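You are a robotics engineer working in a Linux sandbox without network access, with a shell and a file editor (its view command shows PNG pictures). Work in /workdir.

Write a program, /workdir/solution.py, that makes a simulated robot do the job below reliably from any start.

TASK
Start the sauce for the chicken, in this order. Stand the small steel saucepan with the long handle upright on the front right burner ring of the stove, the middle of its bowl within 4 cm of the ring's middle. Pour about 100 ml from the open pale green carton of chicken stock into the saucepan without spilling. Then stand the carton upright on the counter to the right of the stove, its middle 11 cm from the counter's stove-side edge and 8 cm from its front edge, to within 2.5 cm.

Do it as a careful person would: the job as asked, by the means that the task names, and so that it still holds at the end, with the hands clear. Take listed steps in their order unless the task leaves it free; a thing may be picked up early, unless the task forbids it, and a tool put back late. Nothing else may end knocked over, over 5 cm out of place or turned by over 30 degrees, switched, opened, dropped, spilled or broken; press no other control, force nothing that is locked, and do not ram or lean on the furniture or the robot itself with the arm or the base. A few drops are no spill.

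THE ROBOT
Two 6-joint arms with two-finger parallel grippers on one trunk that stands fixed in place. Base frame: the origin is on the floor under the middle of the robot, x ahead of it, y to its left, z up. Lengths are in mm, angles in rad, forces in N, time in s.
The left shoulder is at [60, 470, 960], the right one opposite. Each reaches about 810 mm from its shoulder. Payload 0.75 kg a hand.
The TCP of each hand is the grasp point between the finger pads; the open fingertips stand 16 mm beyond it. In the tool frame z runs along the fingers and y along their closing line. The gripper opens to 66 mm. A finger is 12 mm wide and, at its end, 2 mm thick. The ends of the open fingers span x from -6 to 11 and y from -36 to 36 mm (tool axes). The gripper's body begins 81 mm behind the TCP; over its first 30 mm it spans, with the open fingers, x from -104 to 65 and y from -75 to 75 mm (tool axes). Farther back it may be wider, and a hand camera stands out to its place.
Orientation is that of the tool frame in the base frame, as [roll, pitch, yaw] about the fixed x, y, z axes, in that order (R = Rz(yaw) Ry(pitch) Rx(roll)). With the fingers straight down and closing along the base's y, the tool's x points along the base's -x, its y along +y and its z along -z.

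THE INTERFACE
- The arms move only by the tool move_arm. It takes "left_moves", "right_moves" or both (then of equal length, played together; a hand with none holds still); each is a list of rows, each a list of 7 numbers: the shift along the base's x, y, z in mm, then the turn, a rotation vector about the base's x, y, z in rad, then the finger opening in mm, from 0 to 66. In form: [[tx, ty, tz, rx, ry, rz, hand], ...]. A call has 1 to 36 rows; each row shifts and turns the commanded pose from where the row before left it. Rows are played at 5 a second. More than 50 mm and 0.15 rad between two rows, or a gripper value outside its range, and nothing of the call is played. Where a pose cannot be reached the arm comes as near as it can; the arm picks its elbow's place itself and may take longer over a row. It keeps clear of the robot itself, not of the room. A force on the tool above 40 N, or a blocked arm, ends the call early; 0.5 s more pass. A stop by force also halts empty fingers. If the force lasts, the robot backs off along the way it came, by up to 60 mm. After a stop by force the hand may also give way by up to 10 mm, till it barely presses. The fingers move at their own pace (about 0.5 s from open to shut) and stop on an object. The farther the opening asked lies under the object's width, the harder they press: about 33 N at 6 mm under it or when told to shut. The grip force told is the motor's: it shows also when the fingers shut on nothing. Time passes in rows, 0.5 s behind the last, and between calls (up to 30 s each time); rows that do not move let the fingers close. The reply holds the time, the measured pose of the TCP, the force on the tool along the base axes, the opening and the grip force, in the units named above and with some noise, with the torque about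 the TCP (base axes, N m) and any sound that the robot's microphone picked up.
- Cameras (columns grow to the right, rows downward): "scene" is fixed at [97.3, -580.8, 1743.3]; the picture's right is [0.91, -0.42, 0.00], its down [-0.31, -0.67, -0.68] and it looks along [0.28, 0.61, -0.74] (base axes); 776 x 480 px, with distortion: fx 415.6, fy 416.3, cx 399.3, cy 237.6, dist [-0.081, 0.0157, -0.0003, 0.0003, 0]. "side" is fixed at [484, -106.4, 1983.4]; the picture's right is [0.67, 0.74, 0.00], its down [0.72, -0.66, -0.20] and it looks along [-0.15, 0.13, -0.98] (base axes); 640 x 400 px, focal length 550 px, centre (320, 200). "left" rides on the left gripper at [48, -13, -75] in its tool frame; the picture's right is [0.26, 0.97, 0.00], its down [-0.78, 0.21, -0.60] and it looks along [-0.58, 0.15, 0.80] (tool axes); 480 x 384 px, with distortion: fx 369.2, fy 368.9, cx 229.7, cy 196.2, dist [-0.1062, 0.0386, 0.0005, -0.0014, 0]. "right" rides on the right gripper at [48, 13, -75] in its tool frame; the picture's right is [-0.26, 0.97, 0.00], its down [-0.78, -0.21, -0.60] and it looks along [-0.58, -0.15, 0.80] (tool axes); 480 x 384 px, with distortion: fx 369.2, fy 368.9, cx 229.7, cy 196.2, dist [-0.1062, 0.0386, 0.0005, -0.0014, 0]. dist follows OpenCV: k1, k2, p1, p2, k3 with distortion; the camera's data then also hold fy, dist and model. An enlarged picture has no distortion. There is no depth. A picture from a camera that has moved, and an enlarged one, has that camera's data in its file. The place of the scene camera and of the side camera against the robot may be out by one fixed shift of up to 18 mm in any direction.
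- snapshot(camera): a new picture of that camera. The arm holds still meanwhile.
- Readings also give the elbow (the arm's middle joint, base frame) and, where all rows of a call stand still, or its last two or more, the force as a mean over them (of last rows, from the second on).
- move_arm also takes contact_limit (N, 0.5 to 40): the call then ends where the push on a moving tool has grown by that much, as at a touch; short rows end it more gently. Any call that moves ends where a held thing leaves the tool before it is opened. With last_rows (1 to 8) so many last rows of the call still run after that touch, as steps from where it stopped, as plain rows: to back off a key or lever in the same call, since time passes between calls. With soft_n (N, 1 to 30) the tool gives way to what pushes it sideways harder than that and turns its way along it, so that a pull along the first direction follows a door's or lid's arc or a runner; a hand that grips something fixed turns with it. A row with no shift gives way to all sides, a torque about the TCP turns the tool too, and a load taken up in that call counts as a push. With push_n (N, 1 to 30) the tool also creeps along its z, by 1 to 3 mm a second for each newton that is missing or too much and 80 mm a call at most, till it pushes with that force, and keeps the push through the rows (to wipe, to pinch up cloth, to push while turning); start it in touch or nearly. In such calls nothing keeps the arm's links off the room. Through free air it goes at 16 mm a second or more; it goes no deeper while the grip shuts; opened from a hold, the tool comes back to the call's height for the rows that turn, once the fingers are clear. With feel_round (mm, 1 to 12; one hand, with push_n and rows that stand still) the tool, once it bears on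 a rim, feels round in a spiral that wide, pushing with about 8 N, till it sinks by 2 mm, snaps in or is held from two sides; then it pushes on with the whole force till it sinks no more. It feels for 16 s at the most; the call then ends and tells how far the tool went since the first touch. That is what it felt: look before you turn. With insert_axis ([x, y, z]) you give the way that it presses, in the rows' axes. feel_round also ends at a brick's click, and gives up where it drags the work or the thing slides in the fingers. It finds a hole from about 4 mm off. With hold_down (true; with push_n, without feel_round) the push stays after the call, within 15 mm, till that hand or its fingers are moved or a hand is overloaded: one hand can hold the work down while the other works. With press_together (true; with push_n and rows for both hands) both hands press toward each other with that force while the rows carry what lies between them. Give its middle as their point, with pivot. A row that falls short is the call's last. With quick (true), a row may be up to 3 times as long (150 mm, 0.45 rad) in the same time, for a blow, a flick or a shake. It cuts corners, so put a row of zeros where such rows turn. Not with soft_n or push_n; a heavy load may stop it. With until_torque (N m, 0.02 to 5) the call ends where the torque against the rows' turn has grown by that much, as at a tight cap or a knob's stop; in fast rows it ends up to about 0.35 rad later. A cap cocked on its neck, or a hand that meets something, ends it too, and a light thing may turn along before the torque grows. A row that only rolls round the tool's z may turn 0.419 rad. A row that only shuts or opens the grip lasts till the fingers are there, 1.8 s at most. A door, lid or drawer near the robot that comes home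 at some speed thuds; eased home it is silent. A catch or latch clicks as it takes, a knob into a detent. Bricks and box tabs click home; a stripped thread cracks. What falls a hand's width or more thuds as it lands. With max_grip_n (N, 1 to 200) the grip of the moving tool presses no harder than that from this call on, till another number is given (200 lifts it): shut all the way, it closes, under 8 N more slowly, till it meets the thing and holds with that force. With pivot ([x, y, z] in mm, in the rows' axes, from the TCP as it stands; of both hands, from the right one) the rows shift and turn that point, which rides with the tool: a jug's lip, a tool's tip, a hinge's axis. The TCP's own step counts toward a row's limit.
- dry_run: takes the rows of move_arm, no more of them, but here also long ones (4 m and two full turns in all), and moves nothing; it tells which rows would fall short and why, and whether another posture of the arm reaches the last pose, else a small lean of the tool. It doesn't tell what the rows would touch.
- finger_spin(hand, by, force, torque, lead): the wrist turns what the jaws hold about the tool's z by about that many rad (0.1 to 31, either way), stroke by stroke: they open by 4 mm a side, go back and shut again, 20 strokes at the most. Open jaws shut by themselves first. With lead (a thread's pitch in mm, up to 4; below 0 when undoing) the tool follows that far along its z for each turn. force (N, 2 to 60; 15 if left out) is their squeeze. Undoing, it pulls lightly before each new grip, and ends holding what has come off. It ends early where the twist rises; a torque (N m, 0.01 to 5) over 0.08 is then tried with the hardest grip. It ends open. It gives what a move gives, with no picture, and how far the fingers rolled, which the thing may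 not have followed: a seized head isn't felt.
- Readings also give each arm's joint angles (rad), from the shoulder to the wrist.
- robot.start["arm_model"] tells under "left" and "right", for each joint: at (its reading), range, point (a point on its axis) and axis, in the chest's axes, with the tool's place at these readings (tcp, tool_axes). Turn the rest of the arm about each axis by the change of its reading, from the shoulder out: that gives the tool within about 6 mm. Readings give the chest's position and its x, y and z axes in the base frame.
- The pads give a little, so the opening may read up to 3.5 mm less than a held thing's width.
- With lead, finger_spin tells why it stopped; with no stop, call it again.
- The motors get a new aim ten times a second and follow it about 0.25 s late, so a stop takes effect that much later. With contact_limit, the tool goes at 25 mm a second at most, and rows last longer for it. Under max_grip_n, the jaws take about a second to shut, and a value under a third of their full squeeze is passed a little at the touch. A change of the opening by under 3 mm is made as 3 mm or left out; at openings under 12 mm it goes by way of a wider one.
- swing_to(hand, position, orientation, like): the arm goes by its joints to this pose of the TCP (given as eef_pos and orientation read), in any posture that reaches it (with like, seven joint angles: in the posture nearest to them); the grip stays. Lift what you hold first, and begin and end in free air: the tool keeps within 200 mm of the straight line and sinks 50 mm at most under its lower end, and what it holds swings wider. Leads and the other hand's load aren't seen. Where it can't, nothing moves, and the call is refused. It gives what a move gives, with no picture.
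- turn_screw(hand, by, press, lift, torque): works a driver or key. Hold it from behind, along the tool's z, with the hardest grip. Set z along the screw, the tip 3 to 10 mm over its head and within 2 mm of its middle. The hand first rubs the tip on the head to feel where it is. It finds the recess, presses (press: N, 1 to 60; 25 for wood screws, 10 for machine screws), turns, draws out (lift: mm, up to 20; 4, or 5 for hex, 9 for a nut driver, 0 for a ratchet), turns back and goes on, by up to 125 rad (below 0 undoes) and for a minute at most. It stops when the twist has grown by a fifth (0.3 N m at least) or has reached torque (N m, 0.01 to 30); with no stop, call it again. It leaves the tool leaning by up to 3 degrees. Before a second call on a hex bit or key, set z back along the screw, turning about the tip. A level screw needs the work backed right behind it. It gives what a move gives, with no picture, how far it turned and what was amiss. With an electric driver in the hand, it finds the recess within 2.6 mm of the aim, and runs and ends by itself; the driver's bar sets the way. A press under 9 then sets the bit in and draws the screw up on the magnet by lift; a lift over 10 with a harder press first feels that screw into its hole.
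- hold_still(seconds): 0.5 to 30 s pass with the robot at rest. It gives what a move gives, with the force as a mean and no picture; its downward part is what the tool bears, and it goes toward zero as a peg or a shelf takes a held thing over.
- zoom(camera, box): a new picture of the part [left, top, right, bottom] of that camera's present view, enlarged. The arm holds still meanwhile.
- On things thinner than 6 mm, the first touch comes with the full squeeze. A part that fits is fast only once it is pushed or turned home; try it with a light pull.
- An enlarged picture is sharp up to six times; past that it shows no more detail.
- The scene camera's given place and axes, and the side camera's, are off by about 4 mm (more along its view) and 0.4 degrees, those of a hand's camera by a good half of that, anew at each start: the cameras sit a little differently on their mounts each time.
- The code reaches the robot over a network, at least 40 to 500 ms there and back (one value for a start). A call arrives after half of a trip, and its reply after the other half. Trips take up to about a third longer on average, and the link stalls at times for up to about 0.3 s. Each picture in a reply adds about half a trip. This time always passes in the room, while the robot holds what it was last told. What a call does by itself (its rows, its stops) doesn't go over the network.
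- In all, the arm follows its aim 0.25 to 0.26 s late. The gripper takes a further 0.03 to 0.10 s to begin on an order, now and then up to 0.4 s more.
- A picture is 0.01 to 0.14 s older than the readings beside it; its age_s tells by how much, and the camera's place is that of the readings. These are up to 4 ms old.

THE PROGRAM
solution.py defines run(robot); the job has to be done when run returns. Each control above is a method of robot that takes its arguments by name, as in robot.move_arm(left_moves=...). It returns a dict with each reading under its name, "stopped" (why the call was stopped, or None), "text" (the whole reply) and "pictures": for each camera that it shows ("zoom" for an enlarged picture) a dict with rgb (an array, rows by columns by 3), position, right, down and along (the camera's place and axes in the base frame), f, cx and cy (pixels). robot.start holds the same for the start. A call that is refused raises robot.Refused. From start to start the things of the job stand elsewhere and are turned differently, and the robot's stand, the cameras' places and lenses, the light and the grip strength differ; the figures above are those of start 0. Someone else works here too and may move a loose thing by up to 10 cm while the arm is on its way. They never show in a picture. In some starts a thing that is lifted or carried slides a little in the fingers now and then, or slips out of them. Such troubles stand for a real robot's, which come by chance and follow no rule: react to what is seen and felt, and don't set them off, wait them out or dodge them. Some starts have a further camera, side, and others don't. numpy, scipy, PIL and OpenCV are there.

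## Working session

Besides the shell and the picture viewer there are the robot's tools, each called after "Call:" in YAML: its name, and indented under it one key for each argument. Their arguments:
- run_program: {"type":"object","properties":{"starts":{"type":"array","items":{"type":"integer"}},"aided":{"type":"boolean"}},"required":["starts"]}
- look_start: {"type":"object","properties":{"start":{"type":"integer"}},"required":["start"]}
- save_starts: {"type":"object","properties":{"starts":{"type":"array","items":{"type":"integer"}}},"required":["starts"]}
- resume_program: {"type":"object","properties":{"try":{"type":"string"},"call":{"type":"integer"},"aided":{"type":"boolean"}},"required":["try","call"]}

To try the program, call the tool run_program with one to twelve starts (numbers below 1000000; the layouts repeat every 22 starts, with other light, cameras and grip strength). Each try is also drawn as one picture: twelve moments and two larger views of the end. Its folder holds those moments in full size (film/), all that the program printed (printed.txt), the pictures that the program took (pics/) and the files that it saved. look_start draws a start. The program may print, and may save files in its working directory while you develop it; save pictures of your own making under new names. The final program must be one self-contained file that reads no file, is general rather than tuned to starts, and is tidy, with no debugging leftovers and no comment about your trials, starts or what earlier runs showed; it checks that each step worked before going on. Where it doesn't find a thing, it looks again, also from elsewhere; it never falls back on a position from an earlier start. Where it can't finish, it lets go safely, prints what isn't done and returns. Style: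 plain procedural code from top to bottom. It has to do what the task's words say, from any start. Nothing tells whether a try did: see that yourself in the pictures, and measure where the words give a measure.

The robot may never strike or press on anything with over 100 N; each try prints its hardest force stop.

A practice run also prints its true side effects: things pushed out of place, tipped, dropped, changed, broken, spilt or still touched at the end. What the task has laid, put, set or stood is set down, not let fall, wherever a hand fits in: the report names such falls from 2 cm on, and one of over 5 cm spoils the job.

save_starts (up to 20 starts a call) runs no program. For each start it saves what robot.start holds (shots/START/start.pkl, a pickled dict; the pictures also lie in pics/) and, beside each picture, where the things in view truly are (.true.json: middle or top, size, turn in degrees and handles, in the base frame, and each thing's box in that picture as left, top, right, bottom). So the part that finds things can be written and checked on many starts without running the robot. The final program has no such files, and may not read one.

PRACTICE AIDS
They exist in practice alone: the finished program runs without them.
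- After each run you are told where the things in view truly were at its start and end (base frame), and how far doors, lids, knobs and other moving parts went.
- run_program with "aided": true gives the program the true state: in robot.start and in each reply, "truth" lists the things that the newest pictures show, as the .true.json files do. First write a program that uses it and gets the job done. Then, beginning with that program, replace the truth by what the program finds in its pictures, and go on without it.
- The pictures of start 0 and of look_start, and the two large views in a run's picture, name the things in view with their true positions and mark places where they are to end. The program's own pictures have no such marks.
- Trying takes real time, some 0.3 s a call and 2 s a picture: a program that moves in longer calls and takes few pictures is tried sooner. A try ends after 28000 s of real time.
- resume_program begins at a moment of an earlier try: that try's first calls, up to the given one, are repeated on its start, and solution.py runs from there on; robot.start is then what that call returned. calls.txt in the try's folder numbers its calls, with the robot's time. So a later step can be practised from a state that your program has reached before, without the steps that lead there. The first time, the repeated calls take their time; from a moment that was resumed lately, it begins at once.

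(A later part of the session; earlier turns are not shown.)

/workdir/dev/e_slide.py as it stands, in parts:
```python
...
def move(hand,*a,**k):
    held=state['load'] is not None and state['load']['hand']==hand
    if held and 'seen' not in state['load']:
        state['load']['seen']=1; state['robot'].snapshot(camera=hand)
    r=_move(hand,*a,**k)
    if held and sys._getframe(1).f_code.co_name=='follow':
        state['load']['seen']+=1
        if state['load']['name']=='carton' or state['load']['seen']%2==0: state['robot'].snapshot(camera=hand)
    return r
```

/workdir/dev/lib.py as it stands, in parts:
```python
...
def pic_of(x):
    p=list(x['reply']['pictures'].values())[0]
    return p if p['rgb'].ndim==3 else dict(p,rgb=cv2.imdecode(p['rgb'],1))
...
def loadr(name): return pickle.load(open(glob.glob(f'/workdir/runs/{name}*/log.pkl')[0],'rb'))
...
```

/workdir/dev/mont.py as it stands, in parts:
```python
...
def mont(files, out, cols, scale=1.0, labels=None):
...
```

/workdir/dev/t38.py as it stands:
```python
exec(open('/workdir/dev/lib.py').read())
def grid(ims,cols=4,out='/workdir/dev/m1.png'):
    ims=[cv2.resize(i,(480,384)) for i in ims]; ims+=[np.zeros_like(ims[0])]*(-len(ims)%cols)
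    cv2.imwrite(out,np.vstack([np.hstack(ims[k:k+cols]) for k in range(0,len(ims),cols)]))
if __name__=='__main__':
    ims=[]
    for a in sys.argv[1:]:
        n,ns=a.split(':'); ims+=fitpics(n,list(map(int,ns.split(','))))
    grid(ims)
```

View /workdir/dev/m1.png

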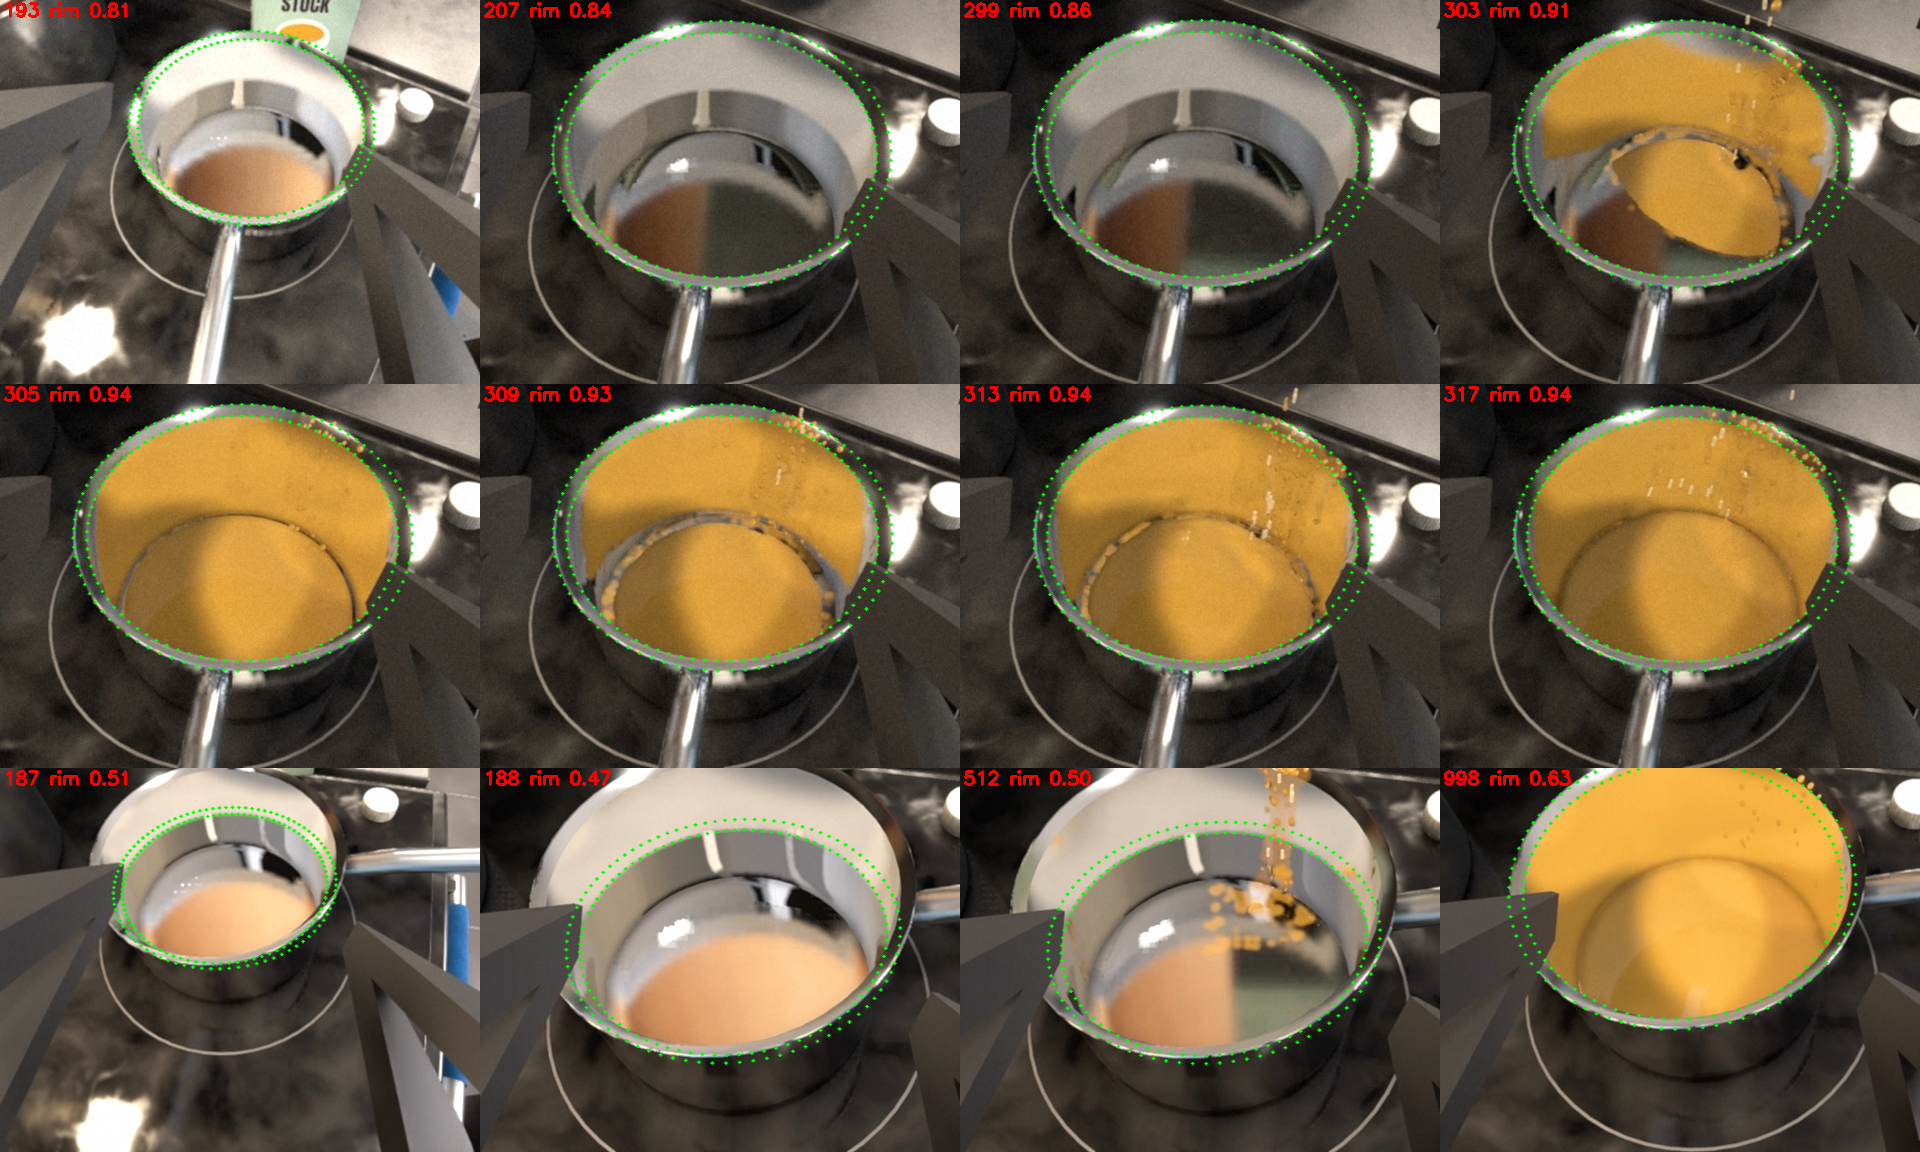

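```bash
cd /workdir && export OMP_NUM_THREADS=1 && grep -e 'down from' -e held runs/018*/notes.txt | cut -c10-110; cat > dev/t39.py <<'E'
exec(open('/workdir/dev/t38.py').read().split('\nif __name__')[0])
def holds(R):
    out=[]
    for x in R['log']:
        if x['call']=='snapshot' and x['st'].get('load') and x['kw']['camera']==x['st']['load']['hand']:
            key=x['st']['load']['grip'][0,3]
            if not out or out[-1][0]!=key: out.append((key,[]))
            out[-1][1].append(x)
    return [o[1] for o in out]
if __name__=='__main__':
    R=loadr(sys.argv[1]); ims=[]
    for H in holds(R):
        for k in np.linspace(0,len(H)-1,8).astype(int) if len(H)<20 else list(range(0,12,2))+list(np.linspace(12,len(H)-1,10).astype(int)):
            im=cv2.resize(pic_of(H[k])['rgb'][...,::-1],(240,192)); cv2.putText(im,str(H[k]['n']),(3,16),0,.6,(0,0,255),2); ims.append(im)
    mont(ims,'/workdir/dev/m1.png',8)
E
python3 dev/t39.py 018_start62
```

```text
start46/notes.txt:55   held [126.5   0.7  71.1] 11.9 bias [5.2 3.3]
start46/notes.txt:83   down from [-0.3 -0.6 27. ] to [-4.9  0.1 -2.6] tilt 0.6
start46/notes.txt:116   held [  9.3   1.9 134.2] 56.4 bias [ 3.8 -4.9]
start46/notes.txt:146   down from [ -99.2 -263.2   31.8] to [ -98.3 -260.6   30.6] tilt 2.0
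start46/notes.txt:187   held [-13.2   1.1 101.7] 56.7 bias [ 2.6 -4.1]
start46/notes.txt:395   down from [ -79.2 -309.5   27.1] to [ -71.4 -306.9   19.5] tilt 2.1
start48/notes.txt:43   held [124.7   0.9  72.7] 13.7 bias [ 0.2 -7.9]
start48/notes.txt:70   down from [ 1.9 -0.5 28.7] to [ 4.5 -3.6  0.4] tilt 1.4
start48/notes.txt:98   held [  9.6   1.1 136.7] 57.1 bias [ 7.1 -7.1]
start48/notes.txt:130   down from [-101.9 -262.6   27. ] to [-101.2 -262.5   13.1] tilt 2.2
start48/notes.txt:168   held [-12.7  -0.5 111.1] 57.1 bias [ 3.3 -2.6]
start48/notes.txt:387   down from [ -80.5 -311.8   27.1] to [ -77.  -310.5    1.1] tilt 1.7
start49/notes.txt:36   held [123.7   1.7  76.9] 14.4 bias [5.3 3.1]
start49/notes.txt:39 STOP stopped in row 4 (left hand): the held thing left the tool; the commanded p
start49/notes.txt:67   held [126.    0.5  77.4] 14.2 bias [4.2 2.6]
start49/notes.txt:89   down from [ 0.7  1.  26.2] to [ 5.9 -1.2  0.5] tilt 1.3
start49/notes.txt:132   held [  9.3   1.9 140.1] 56.8 bias [ 3.5 -6.2]
start49/notes.txt:161   down from [ -99.9 -262.6   27.8] to [-101.5 -261.6    5. ] tilt 2.0
start49/notes.txt:196   held [-13.   -1.1 107.4] 57.0 bias [ 4.4 -2.6]
start49/notes.txt:409   down from [ -81.4 -310.    27. ] to [ -77.5 -311.     9.6] tilt 2.3
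start51/notes.txt:37   held [123.9  -1.3  77.8] 11.2 bias [-5.1 -1.8]
start51/notes.txt:57   down from [-0.5  0.3 27. ] to [-3.4 -6.4 -0.8] tilt 0.6
start51/notes.txt:83   held [  9.5   0.5 138.5] 57.0 bias [-1.8 -1.6]
start51/notes.txt:113   down from [-101.1 -261.9   27.6] to [-102.  -263.8    9.8] tilt 1.8
start51/notes.txt:146   held [-14.5   0.9  99.6] 57.5 bias [-1.  -2.6]
start51/notes.txt:357   down from [ -79.2 -309.5   26. ] to [ -71.3 -303.9    8.2] tilt 2.2
start51/notes.txt:388   held [ 10.6  -1.1 135.7] 56.8 bias [-0.8 -3.2]
start51/notes.txt:410   down from [ -79.9 -310.4   27.3] to [ -75.8 -311.8   -0.6] tilt 2.2
start55/notes.txt:36   held [123.7   1.2  56.6] 8.2 bias [-9.1 -0.5]
start55/notes.txt:59   down from [-1.1 -0.3 31.1] to [ 0.7 -1.8  2. ] tilt 1.9
start55/notes.txt:85   held [  9.4  -0.9 141.1] 56.4 bias [-9.8  0.4]
start55/notes.txt:115   down from [-102.8 -263.    26.4] to [ -98.8 -260.6   -0.8] tilt 1.6
start55/notes.txt:164   held [-12.7  -1.1  97.5] 57.5 bias [-10.8   0.4]
start55/notes.txt:361   down from [ -79.9 -310.5   26.5] to [ -78.6 -312.4   -0.6] tilt 1.7
start56/notes.txt:34   held [124.2  -0.2  79.8] 11.8 bias [4.8 8.8]
start56/notes.txt:59   down from [-0.6  0.9 24.7] to [ 7.6 -2.   0.8] tilt 1.5
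start56/notes.txt:89   held [  9.2   0.1 138. ] 56.7 bias [-2.1 -1.7]
start56/notes.txt:117   down from [-100.6 -262.8   27.5] to [-100.1 -265.2   -2.6] tilt 0.8
start56/notes.txt:158   held [-13.5  -0.3  96.7] 56.9 bias [-1.9 -4.2]
start56/notes.txt:349   down from [ -80.1 -310.    27.2] to [ -73.6 -305.5    0.8] tilt 1.2
start57/notes.txt:42   held [124.4  -1.9  81.1] 14.6 bias [-5.  -0.7]
start57/notes.txt:66   down from [ 0.1  0.9 28.8] to [ 0.7 -6.5  1. ] tilt 1.1
start57/notes.txt:96   held [  8.8   2.5 137.2] 56.8 bias [ 2.2 -7.1]
start57/notes.txt:129   down from [ -95.2 -262.3   36.4] to [ -90.7 -260.1   35.2] tilt 3.7
start57/notes.txt:172   held [-13.5  -0.  100.7] 56.8 bias [ 4.5 -7. ]
start57/notes.txt:265   down from [ -96.3 -258.1   27.3] to [ -88.9 -253.5   15.1] tilt 2.3
start57/notes.txt:309   held [-13.9   0.4 101. ] 56.6 bias [ 4.7 -7. ]
start57/notes.txt:355   down from [ -93.5 -262.7   27.1] to [ -85.9 -257.7    3.7] tilt 1.8
start57/notes.txt:395   held [-13.    0.6 102.2] 56.6 bias [ 4.5 -7.2]
start57/notes.txt:567   down from [ -86.3 -263.9   33. ] to [ -80.1 -262.4   33.4] tilt 2.9
start57/notes.txt:609   held [-13.1   0.5 100.6] 56.6 bias [ 4.8 -7.2]
start57/notes.txt:687   down from [ -93.7 -268.9   27.2] to [ -86.3 -265.6    6.5] tilt 2.3
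start57/notes.txt:732   held [-13.6  -0.2  98.9] 56.6 bias [ 4.5 -7.7]
start57/notes.txt:781   down from [ -89.9 -274.6   28.1] to [ -80.8 -269.9    5.9] tilt 2.6
start57/notes.txt:825   held [-13.2   0.1 101.8] 56.6 bias [ 4.5 -7.6]
start57/notes.txt:1027   down from [ -79.6 -310.4   27.8] to [ -77.7 -312.     8.4] tilt 2.2
start60/notes.txt:46   held [125.3   1.7  80.2] 13.9 bias [-15.4  16. ]
start60/notes.txt:70   down from [ 0.6  0.6 26.9] to [ 3.6 -3.3  0.3] tilt 1.2
start60/notes.txt:113   held [ 10.1   1.  138. ] 56.5 bias [-8.6 10. ]
start60/notes.txt:143   down from [-102.4 -263.2   26.2] to [ -99.4 -263.3   -3.2] tilt 1.3
start60/notes.txt:183   held [-13.   -0.3  98.8] 56.8 bias [-7.3  6.8]
start60/notes.txt:391   down from [ -79.2 -308.8   26.9] to [ -70.8 -306.6   -1.2] tilt 1.9
start61/notes.txt:39   held [124.6  -0.3  68.4] 14.0 bias [-10.3  13.5]
start61/notes.txt:74   down from [-0.9 -0.  27.8] to [-4.6 -0.5  3.7] tilt 1.4
start61/notes.txt:105   held [  9.2   0.5 140.4] 56.5 bias [-11.    0.8]
start61/notes.txt:136   down from [-101.4 -263.5   28.6] to [ -97.1 -262.3   -5. ] tilt 1.8
start61/notes.txt:173   held [-14.2  -0.2  93. ] 57.8 bias [-8.1 -1.2]
start61/notes.txt:372   down from [ -79.8 -310.6   27. ] to [ -72.5 -307.2    1.6] tilt 2.0
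start62/notes.txt:57   held [125.4  -0.5  74.8] 11.3 bias [-9.5 13. ]
start62/notes.txt:82   down from [-8.2 -9.3 26.3] to [-10.1 -12.1   4.2] tilt 1.3
start62/notes.txt:106   held [ 14.4  -0.3 139.1] 56.6 bias [-5.6  1.7]
start62/notes.txt:139   down from [-100.4 -261.3   30.1] to [ -96.9 -262.7   -3.9] tilt 1.9
start62/notes.txt:174   held [-13.6  -0.6  95.5] 56.6 bias [-4.7 -0.4]
start62/notes.txt:372   down from [ -80.6 -311.6   29.6] to [ -75.4 -311.4   29.4] tilt 2.0
start63/notes.txt:38   held [125.2  -0.5  76.2] 11.1 bias [ 3.7 -1.3]
start63/notes.txt:57   down from [ 0.3  0.4 26.6] to [-2.7 -6.3  0.7] tilt 0.7
start63/notes.txt:86   held [  9.2   1.9 139.9] 56.7 bias [-1.8 -2. ]
start63/notes.txt:116   down from [ -98.3 -262.2   32.6] to [ -95.5 -263.1   29.3] tilt 1.9
start63/notes.txt:149   held [-12.9   0.2 101.7] 56.7 bias [ 0.9 -2.3]
start63/notes.txt:362   down from [ -80.5 -309.2   28.2] to [ -78.5 -307.7   21. ] tilt 1.6
start65/notes.txt:38   held [124.8  -0.4  75. ] 14.4 bias [5.6 5.1]
start65/notes.txt:66   down from [ 0.4 -0.1 25.5] to [  6.6  -2.  -10.1] tilt 1.0
start65/notes.txt:102   held [  9.1   1.7 142.8] 57.0 bias [ 1.  -1.4]
start65/notes.txt:134   down from [ -99.3 -260.5   29.8] to [ -92.1 -258.8   -2.5] tilt 2.3
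start65/notes.txt:169   held [-12.9  -0.4 103. ] 57.7 bias [-1.2 -1.5]
start65/notes.txt:376   down from [ -80.3 -309.6   28.6] to [ -77.3 -310.3   -1.5] tilt 1.5
```

View /workdir/dev/m1.png

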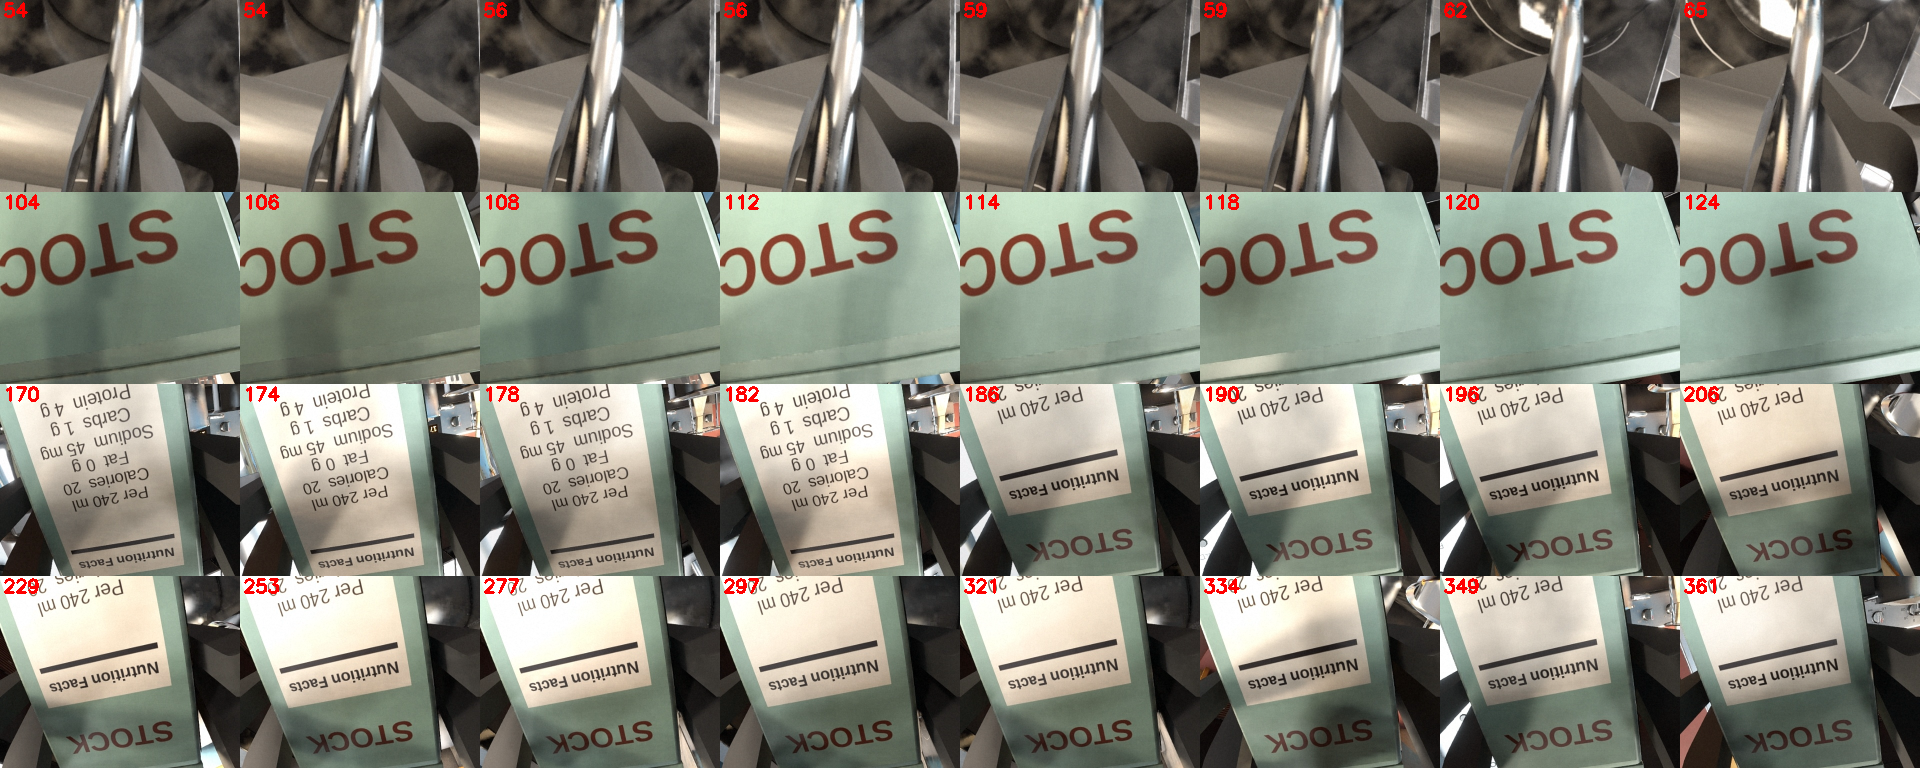

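```bash
cd /workdir; wc -l src/*.py; cat src/p1*.py src/p2*.py
```

```text
  262 src/p1_core.py
  107 src/p2_motion.py
  260 src/p3_vision.py
  162 src/p4_plan.py
  135 src/p5_find.py
  108 src/p6_handle.py
  122 src/p7_pour.py
   71 src/p8_main.py
 1227 total
"""Saucepan onto the front right ring, 100 ml of stock into it, carton onto the counter.

Lengths are in mm, angles in rad. Poses are 4 x 4 matrices in the robot's base frame.
"""
import itertools

import cv2
import numpy as np
from scipy.ndimage import gaussian_filter1d
from scipy.optimize import least_squares
from scipy.spatial.transform import Rotation

DEG = np.pi / 180
X, Y, Z = np.eye(3)

# The arm: link lengths, and the joint ranges from the shoulder to the wrist.
SHOULDER = {"left": np.array([60., 470., 960.]), "right": np.array([60., -470., 960.])}
UPPER_ARM, FOREARM, HAND, ELBOW_BEND = 305.9, 300., 200., 0.196
JOINT_LOW = np.array([-3.05, -1.81, 0.30, -3.05, -1.83, -3.05])
JOINT_HIGH = np.array([3.05, 1.22, 3.10, 3.05, 2.19, 3.05])
OPEN = 66.

# Balls (x, y, z, radius) that cover the hand, in its tool frame.
FINGER_BALLS = np.array([(2, s * y, z, r) for s in (-1, 1)
                         for y, z, r in ((35, 9, 7), (42, -25, 13), (52, -60, 20))])
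PALM_BALLS = np.array([(0, -55, -98, 21), (0, 55, -98, 21), (0, -28, -110, 27), (0, 28, -110, 27),
                       (50, -13, -85, 16), (50, 13, -85, 16), (-80, 0, -108, 30),
                       (-45, 0, -125, 22), (0, 0, -155, 40), (0, 0, -205, 48)])

# The saucepan: origin under the middle of its bowl, x along the handle.
PAN_RADIUS, PAN_HEIGHT, HANDLE_END, HANDLE_RADIUS = 77., 85., 243., 7.5
WALL_RADIUS, WALL_TOP = 71.6, 82.2
FLOOR_HEIGHT = 5.8
POOL_RADIUS, POOL_ML = 60., 34.      # the stock spreads this far before it begins to rise
HANDLE_GRIP = 125.

# The carton: origin under its middle, x along its wide faces, which the fingers hold.
CARTON_HALF, CARTON_HEIGHT = np.array([45., 29.]), 165.
SPOUT_TOP, SPOUT_RADIUS = 177., 11.
CAVITY, LIP_DEPTH = np.array([88., 56., 163.]), 20.5

# The stove: origin in the middle of the front right ring, x to the back, y to the left.
WORKTOP = 912.
RINGS = ((0, 0, 103.5), (0, 0, 62), (0, 367, 83.5), (0, 367, 49.5), (262, 386, 73.5),
         (262, 386, 43.5))
COUNTER_CORNER = np.array([-160., -200.])

# The job. Things are carried LIFT above the worktop; the carton is gripped anew at STAGE.
CARTON_PLACE = COUNTER_CORNER + (80, -110)
WANTED_ML = 100.
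LIFT = 27.
STAGE = COUNTER_CORNER + (60, -62)

# Room to keep clear of, round the stove: middle x, y, half sizes x, y, rounding, low, high.
WORKTOP_BLOCK = np.array([(200, 0, 375, 2000, 0, -900, 0)])
KEEP_OUT = np.array([
    (400, 180, 310, 390, 0, 388, 900),      # microwave
    (60, 30, 0, 0, 30, 440, 900),           # its handle
    (400, -340, 321, 130, 0, 0, 325),       # espresso machine
    (77, -356, 0, 0, 67, 185, 337),         # its head
    (42, -366, 0, 12, 34, 0, 130),          # its jug
    (100, -349, 0, 10, 108, 0, 45),         # its tray
    (267, -10, 0, 40, 105, 0, 150),         # back right ring
    (200, 195, 0, 0, 60, 0, 390),           # utensil rest
    (-110, -150, 0, 0, 16, 0, 11),          # the carton's cap
    (0, -950, 260, 520, 0, 0, 45),          # things on the right counter
    (300, -950, 270, 460, 0, 0, 260),
    (300, 900, 380, 300, 0, 0, 70),         # things on the left counter
    (400, 900, 300, 300, 0, 0, 400)])

state = {}


class Trouble(Exception):
    """A step did not work."""


# ---------------------------------------------------------------- geometry

def unit(v):
    v = np.asarray(v, float)
    return v / np.maximum(np.linalg.norm(v, axis=-1, keepdims=True), 1e-9)


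def wrap(angle):
    return (angle + np.pi) % (2 * np.pi) - np.pi


def pose(place=(0, 0, 0), turn=(0, 0, 0)):
    """The pose with this origin and this rotation vector."""
    result = np.eye(4)
    result[:3, :3] = cv2.Rodrigues(np.array(turn, float))[0]
    result[:3, 3] = place
    return result


def turn(vector):
    return pose(turn=vector)


def standing(x, y, yaw, z=WORKTOP):
    return pose((x, y, z), Z * yaw)


def on_stove(place, yaw=0.):
    """An upright pose given in the stove's frame."""
    return state["stove"] @ standing(*place, yaw, 0)


def apart(a, b):
    return np.linalg.norm(a[:2, 3] - b[:2, 3])


def yaw_of(where):
    return np.arctan2(where[1, 0], where[0, 0])


def apply(where, points):
    return np.asarray(points, float) @ where[:3, :3].T + where[:3, 3]


def step_between(a, b):
    """Shift and rotation vector, along the base axes, that lead from pose a to pose b."""
    return b[:3, 3] - a[:3, 3], Rotation.from_matrix(b[:3, :3] @ a[:3, :3].T).as_rotvec()


def stepped(where, shift, spin):
    return pose(where[:3, 3] + shift, spin) @ pose(-where[:3, 3]) @ where


def line_of_poses(a, b, mm=25., rad=0.1):
    """Evenly spaced poses after a, up to b."""
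    shift, spin = step_between(a, b)
    n = int(np.ceil(max(np.linalg.norm(shift) / mm, np.linalg.norm(spin) / rad, 1e-3)))
    return [stepped(a, shift * k / n, spin * k / n) for k in range(1, n + 1)]


def through(poses, mm=25., rad=0.1):
    return [p for a, b in zip(poses, poses[1:]) for p in line_of_poses(a, b, mm, rad)]


# ---------------------------------------------------------------- reach and clearance

def tool_pose(hand, q):
    return (pose(SHOULDER[hand], Z * q[0]) @ turn(Y * (q[1] + ELBOW_BEND))
            @ pose(Z * UPPER_ARM, Y * (q[2] - ELBOW_BEND)) @ pose(Z * FOREARM, Z * q[3])
            @ turn(Y * q[4]) @ pose(Z * HAND, Z * q[5]))


def joints_for(hand, tool, near=None):
    """Joint angles for a tool pose, on the wrist's branch nearest to `near`; None out of reach."""
    wrist = tool[:3, 3] - HAND * tool[:3, 2] - SHOULDER[hand]
    d = np.linalg.norm(wrist)
    if not 130 < d < UPPER_ARM + FOREARM - 2:
        return None
    heading, lean = np.arctan2(wrist[1], wrist[0]), np.arccos(wrist[2] / d)
    upper = lean - np.arccos((UPPER_ARM ** 2 + d * d - FOREARM ** 2) / (2 * UPPER_ARM * d))
    fore = lean + np.arccos((FOREARM ** 2 + d * d - UPPER_ARM ** 2) / (2 * FOREARM * d))
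    m = (turn(Z * heading) @ turn(Y * fore))[:3, :3].T @ tool[:3, :3]
    q = np.array([heading, upper - ELBOW_BEND, fore - upper + ELBOW_BEND,
                  np.arctan2(m[1, 2], m[0, 2]), np.arccos(np.clip(m[2, 2], -1, 1)),
                  np.arctan2(m[2, 1], -m[2, 0])])
    if near is not None:
        flipped = q * [1, 1, 1, 1, -1, 1] + [0, 0, 0, np.pi, 0, np.pi]
        q = near + min(wrap(q - near), wrap(flipped - near), key=lambda v: v @ v)
    return q if (q > JOINT_LOW).all() and (q < JOINT_HIGH).all() else None


def joints_along(hand, path, q=None):
    """Joint angles along a path; None if it leaves the reach or whirls the wrist round."""
    result = []
    for tool in path:
        after = joints_for(hand, tool, q)
        if after is None or (q is not None and np.abs(after - q).max() > 0.6):
            return None
        result.append(after)
        q = after
    return np.array(result)


def ease(qs):
    """How far (rad) postures stay from the joints' ends, the full stretch and a straight wrist."""
    return min((qs - JOINT_LOW).min(), (JOINT_HIGH - qs).min(), np.abs(qs[:, 4]).min())


def placed_balls(where, balls):
    return np.column_stack([apply(where, balls[:, :3]), balls[:, 3]])


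def arm_balls(hand, q):
    tool = tool_pose(hand, q)
    elbow = apply(pose(SHOULDER[hand], Z * q[0]) @ turn(Y * (q[1] + ELBOW_BEND)), Z * UPPER_ARM)
    forearm = np.linspace(apply(tool, -Z * HAND), elbow, 6)[1:]
    return np.vstack([placed_balls(tool, PALM_BALLS), placed_balls(tool, FINGER_BALLS),
                      np.column_stack([forearm, np.full(5, 42)])])


def handle_height(along):
    return 85. + (along - 182.) * 0.13


def handle_balls():
    return np.array([(r, 0, handle_height(r), 10) for r in np.linspace(90, HANDLE_END - 5, 8)])


def pan_balls():
    bowl = [(42 * np.cos(a), 42 * np.sin(a), 42, 36) for a in np.arange(8) * np.pi / 4]
    return np.vstack([bowl, handle_balls()])


def carton_balls():
    body = [(x, y, z, 14) for x in (-34, 0, 34) for y in (-18, 18) for z in np.linspace(11, 154, 6)]
    return np.array(body + [(0, 0, SPOUT_TOP - 10, 15)])


def pan_blocks(pan):
    handle = [(x, 0, 0, 0, 12, z - 12, z + 10) for x, _, z, _ in handle_balls()]
    return pan, np.array([(0, 0, 0, 0, PAN_RADIUS, 0, PAN_HEIGHT)] + handle)


def carton_blocks(carton):
    return carton, np.array([(0, 0, *CARTON_HALF, 0, 0, CARTON_HEIGHT),
                             (0, 0, 0, 0, 14, 0, SPOUT_TOP)])


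def surroundings(but=None, worktop=True):
    """The obstacles; whatever has not been found is taken to be anywhere."""
    feet = [(x, y, 0, 0, 85, 800, 1000) for x, y, _ in SHOULDER.values()]
    obstacles = [(np.eye(4), np.array(feet + [(-100, 0, 290, 650, 0, 0, 845)]))]
    if state["stove"] is None:
        return obstacles + [(np.eye(4), np.array([(800, 0, 500, 2000, 0, 0, 2000)]))]
    obstacles.append((state["stove"], np.vstack([KEEP_OUT] + [WORKTOP_BLOCK] * worktop)))
    for name, blocks in (("pan", pan_blocks), ("carton", carton_blocks)):
        if state[name] is None:
            obstacles.append((state["stove"], WORKTOP_BLOCK + (0, 0, 0, 0, 0, 0, SPOUT_TOP)))
        elif name != but:
            obstacles.append(blocks(state[name]))
    return obstacles


def clearance(balls, obstacles):
    """The least gap between balls and obstacles, each of which is a pose and its blocks."""
    least = np.inf
    for where, blocks in obstacles:
        p = apply(np.linalg.inv(where), balls[:, :3])[:, None]
        d = np.abs(p[..., :2] - blocks[:, :2]) - blocks[:, 2:4]
        flat = np.linalg.norm(np.maximum(d, 0), axis=-1) + np.minimum(d.max(-1), 0) - blocks[:, 4]
        high = np.maximum(blocks[:, 5] - p[..., 2], p[..., 2] - blocks[:, 6])
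        gap = (np.hypot(np.maximum(flat, 0), np.maximum(high, 0))
               + np.minimum(np.maximum(flat, high), 0))
        least = min(least, (gap - balls[:, 3:]).min())
    return least


def arm_clearance(hand, qs, obstacles):
    return clearance(np.vstack([arm_balls(hand, q) for q in qs]), obstacles)


def load_clearance(places, balls, obstacles):
    return clearance(np.vstack([placed_balls(p, balls) for p in places]), obstacles)


# ---------------------------------------------------------------- moving

def tool_now(hand):
    reading = state["reading"]
    spin = Rotation.from_euler("xyz", reading[hand + "_orientation"]).as_rotvec()
    return pose(reading[hand + "_eef_pos"], spin)


def joints_now(hand):
    q = np.delete(np.array(state["reading"][hand + "_joint angles"], float), 2)
    return q * [-1, 1, 1, -1, 1, -1] if hand == "left" else q


def opening_now(hand):
    return state["reading"][hand + "_gripper_width"]


def play(hand, steps):
    """Play (shift, turn) steps; False if the robot stopped before their end."""
    rows = [[*map(float, shift), *map(float, spin), state["grip"][hand]] for shift, spin in steps]
    for first in range(0, len(rows), 36):
        state["reading"] = state["robot"].move_arm(**{hand + "_moves": rows[first:first + 36]})
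        if state["reading"]["stopped"]:
            return False
    return True


def wait(seconds):
    state["reading"] = state["robot"].hold_still(seconds=seconds)


def move(hand, poses, mm=25., rad=0.1):
    """Go in straight lines through the poses; False if the robot stopped on the way.

    The joints' friction alone can stop a stretched arm, which therefore goes on more slowly.
    """
    for pace in (1, 0.3, 0.15):
        path = [tool_now(hand)]
        path += through(path + poses, pace * mm, pace * rad)
        if play(hand, [step_between(a, b) for a, b in zip(path, path[1:])]):
            return True
        if joints_now(hand)[2] > 1.4:
            break
        steps = np.linalg.norm([step_between(tool_now(hand), p) for p in poses], axis=-1)
        poses = poses[np.argmin(steps @ (1, HAND)):]
    return False


def follow(hand, poses, mm, rad, going_well=lambda: True):
    """Like move, but in short calls, each of which makes up for the lag of the one before."""
    path = through([tool_now(hand)] + list(poses), mm, rad)
    for first in range(0, len(path), 4):
        if not (move(hand, path[first:first + 4], 1.5 * mm, 1.5 * rad) and going_well()):
            return False
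    return True


def settle(hand, tool, within=1.5, tries=3):
    """Take out what the soft joints lag behind a pose."""
    for _ in range(tries):
        shift, spin = step_between(tool_now(hand), tool)
        miss = np.linalg.norm(shift)
        if (miss < within and np.linalg.norm(spin) < 0.008) or miss > 30:
            break
        spin *= min(1, 0.1 / max(np.linalg.norm(spin), 1e-6))
        play(hand, [(0.7 * shift, 0.7 * spin), (np.zeros(3), np.zeros(3))])


def set_grip(hand, opening):
    state["grip"][hand] = float(opening)
    play(hand, np.zeros((3, 2, 3)))
    return opening_now(hand)


def home_joints(heading=0., roll=0.):
    return np.array([heading, -0.85, 2.0, 0., 1.9, roll])


def travel(hand, goal):
    """Take the empty hand to the posture `goal` through free air, drawing back first if need be."""
    start, obstacles = joints_now(hand), surroundings()
    risen = [joints_for(hand, pose(Z * 60) @ tool_pose(hand, q), q) for q in (start, goal)]
    leaving = [[]] + [[q] for q in (risen[0], home_joints(start[0], start[5])) if q is not None]
    coming = [[]] + [[q] for q in (risen[1], home_joints(goal[0], goal[5])) if q is not None]
    best = None
    for first, last in itertools.product(leaving, coming):
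        stops = [start] + first + last + [goal]
        qs = np.vstack([np.linspace(a, b, int(np.abs(b - a).max() / 0.06) + 2)[1:]
                        for a, b in zip(stops, stops[1:])])
        gaps = np.array([clearance(arm_balls(hand, q), obstacles) for q in qs])
        merit = min(gaps.min(), 40) - 0.05 * np.maximum(40 - gaps, 0).sum() - 0.05 * len(qs)
        if best is None or merit > best[0]:
            best = merit, qs, gaps
    _, qs, gaps = best
    if gaps.min() < min(0, gaps[0] - 3):
        raise Trouble(f"there is no free way for the {hand} hand")
    if not move(hand, [tool_pose(hand, q) for q in qs[::-2][::-1]], mm=48., rad=0.14):
        raise Trouble(f"the {hand} hand met something on its way")
    settle(hand, tool_pose(hand, goal), within=6., tries=1)


def draw_back():
    for hand in SHOULDER:
        if np.abs(joints_now(hand) - home_joints()).max() > 0.15:
            travel(hand, home_joints())
```

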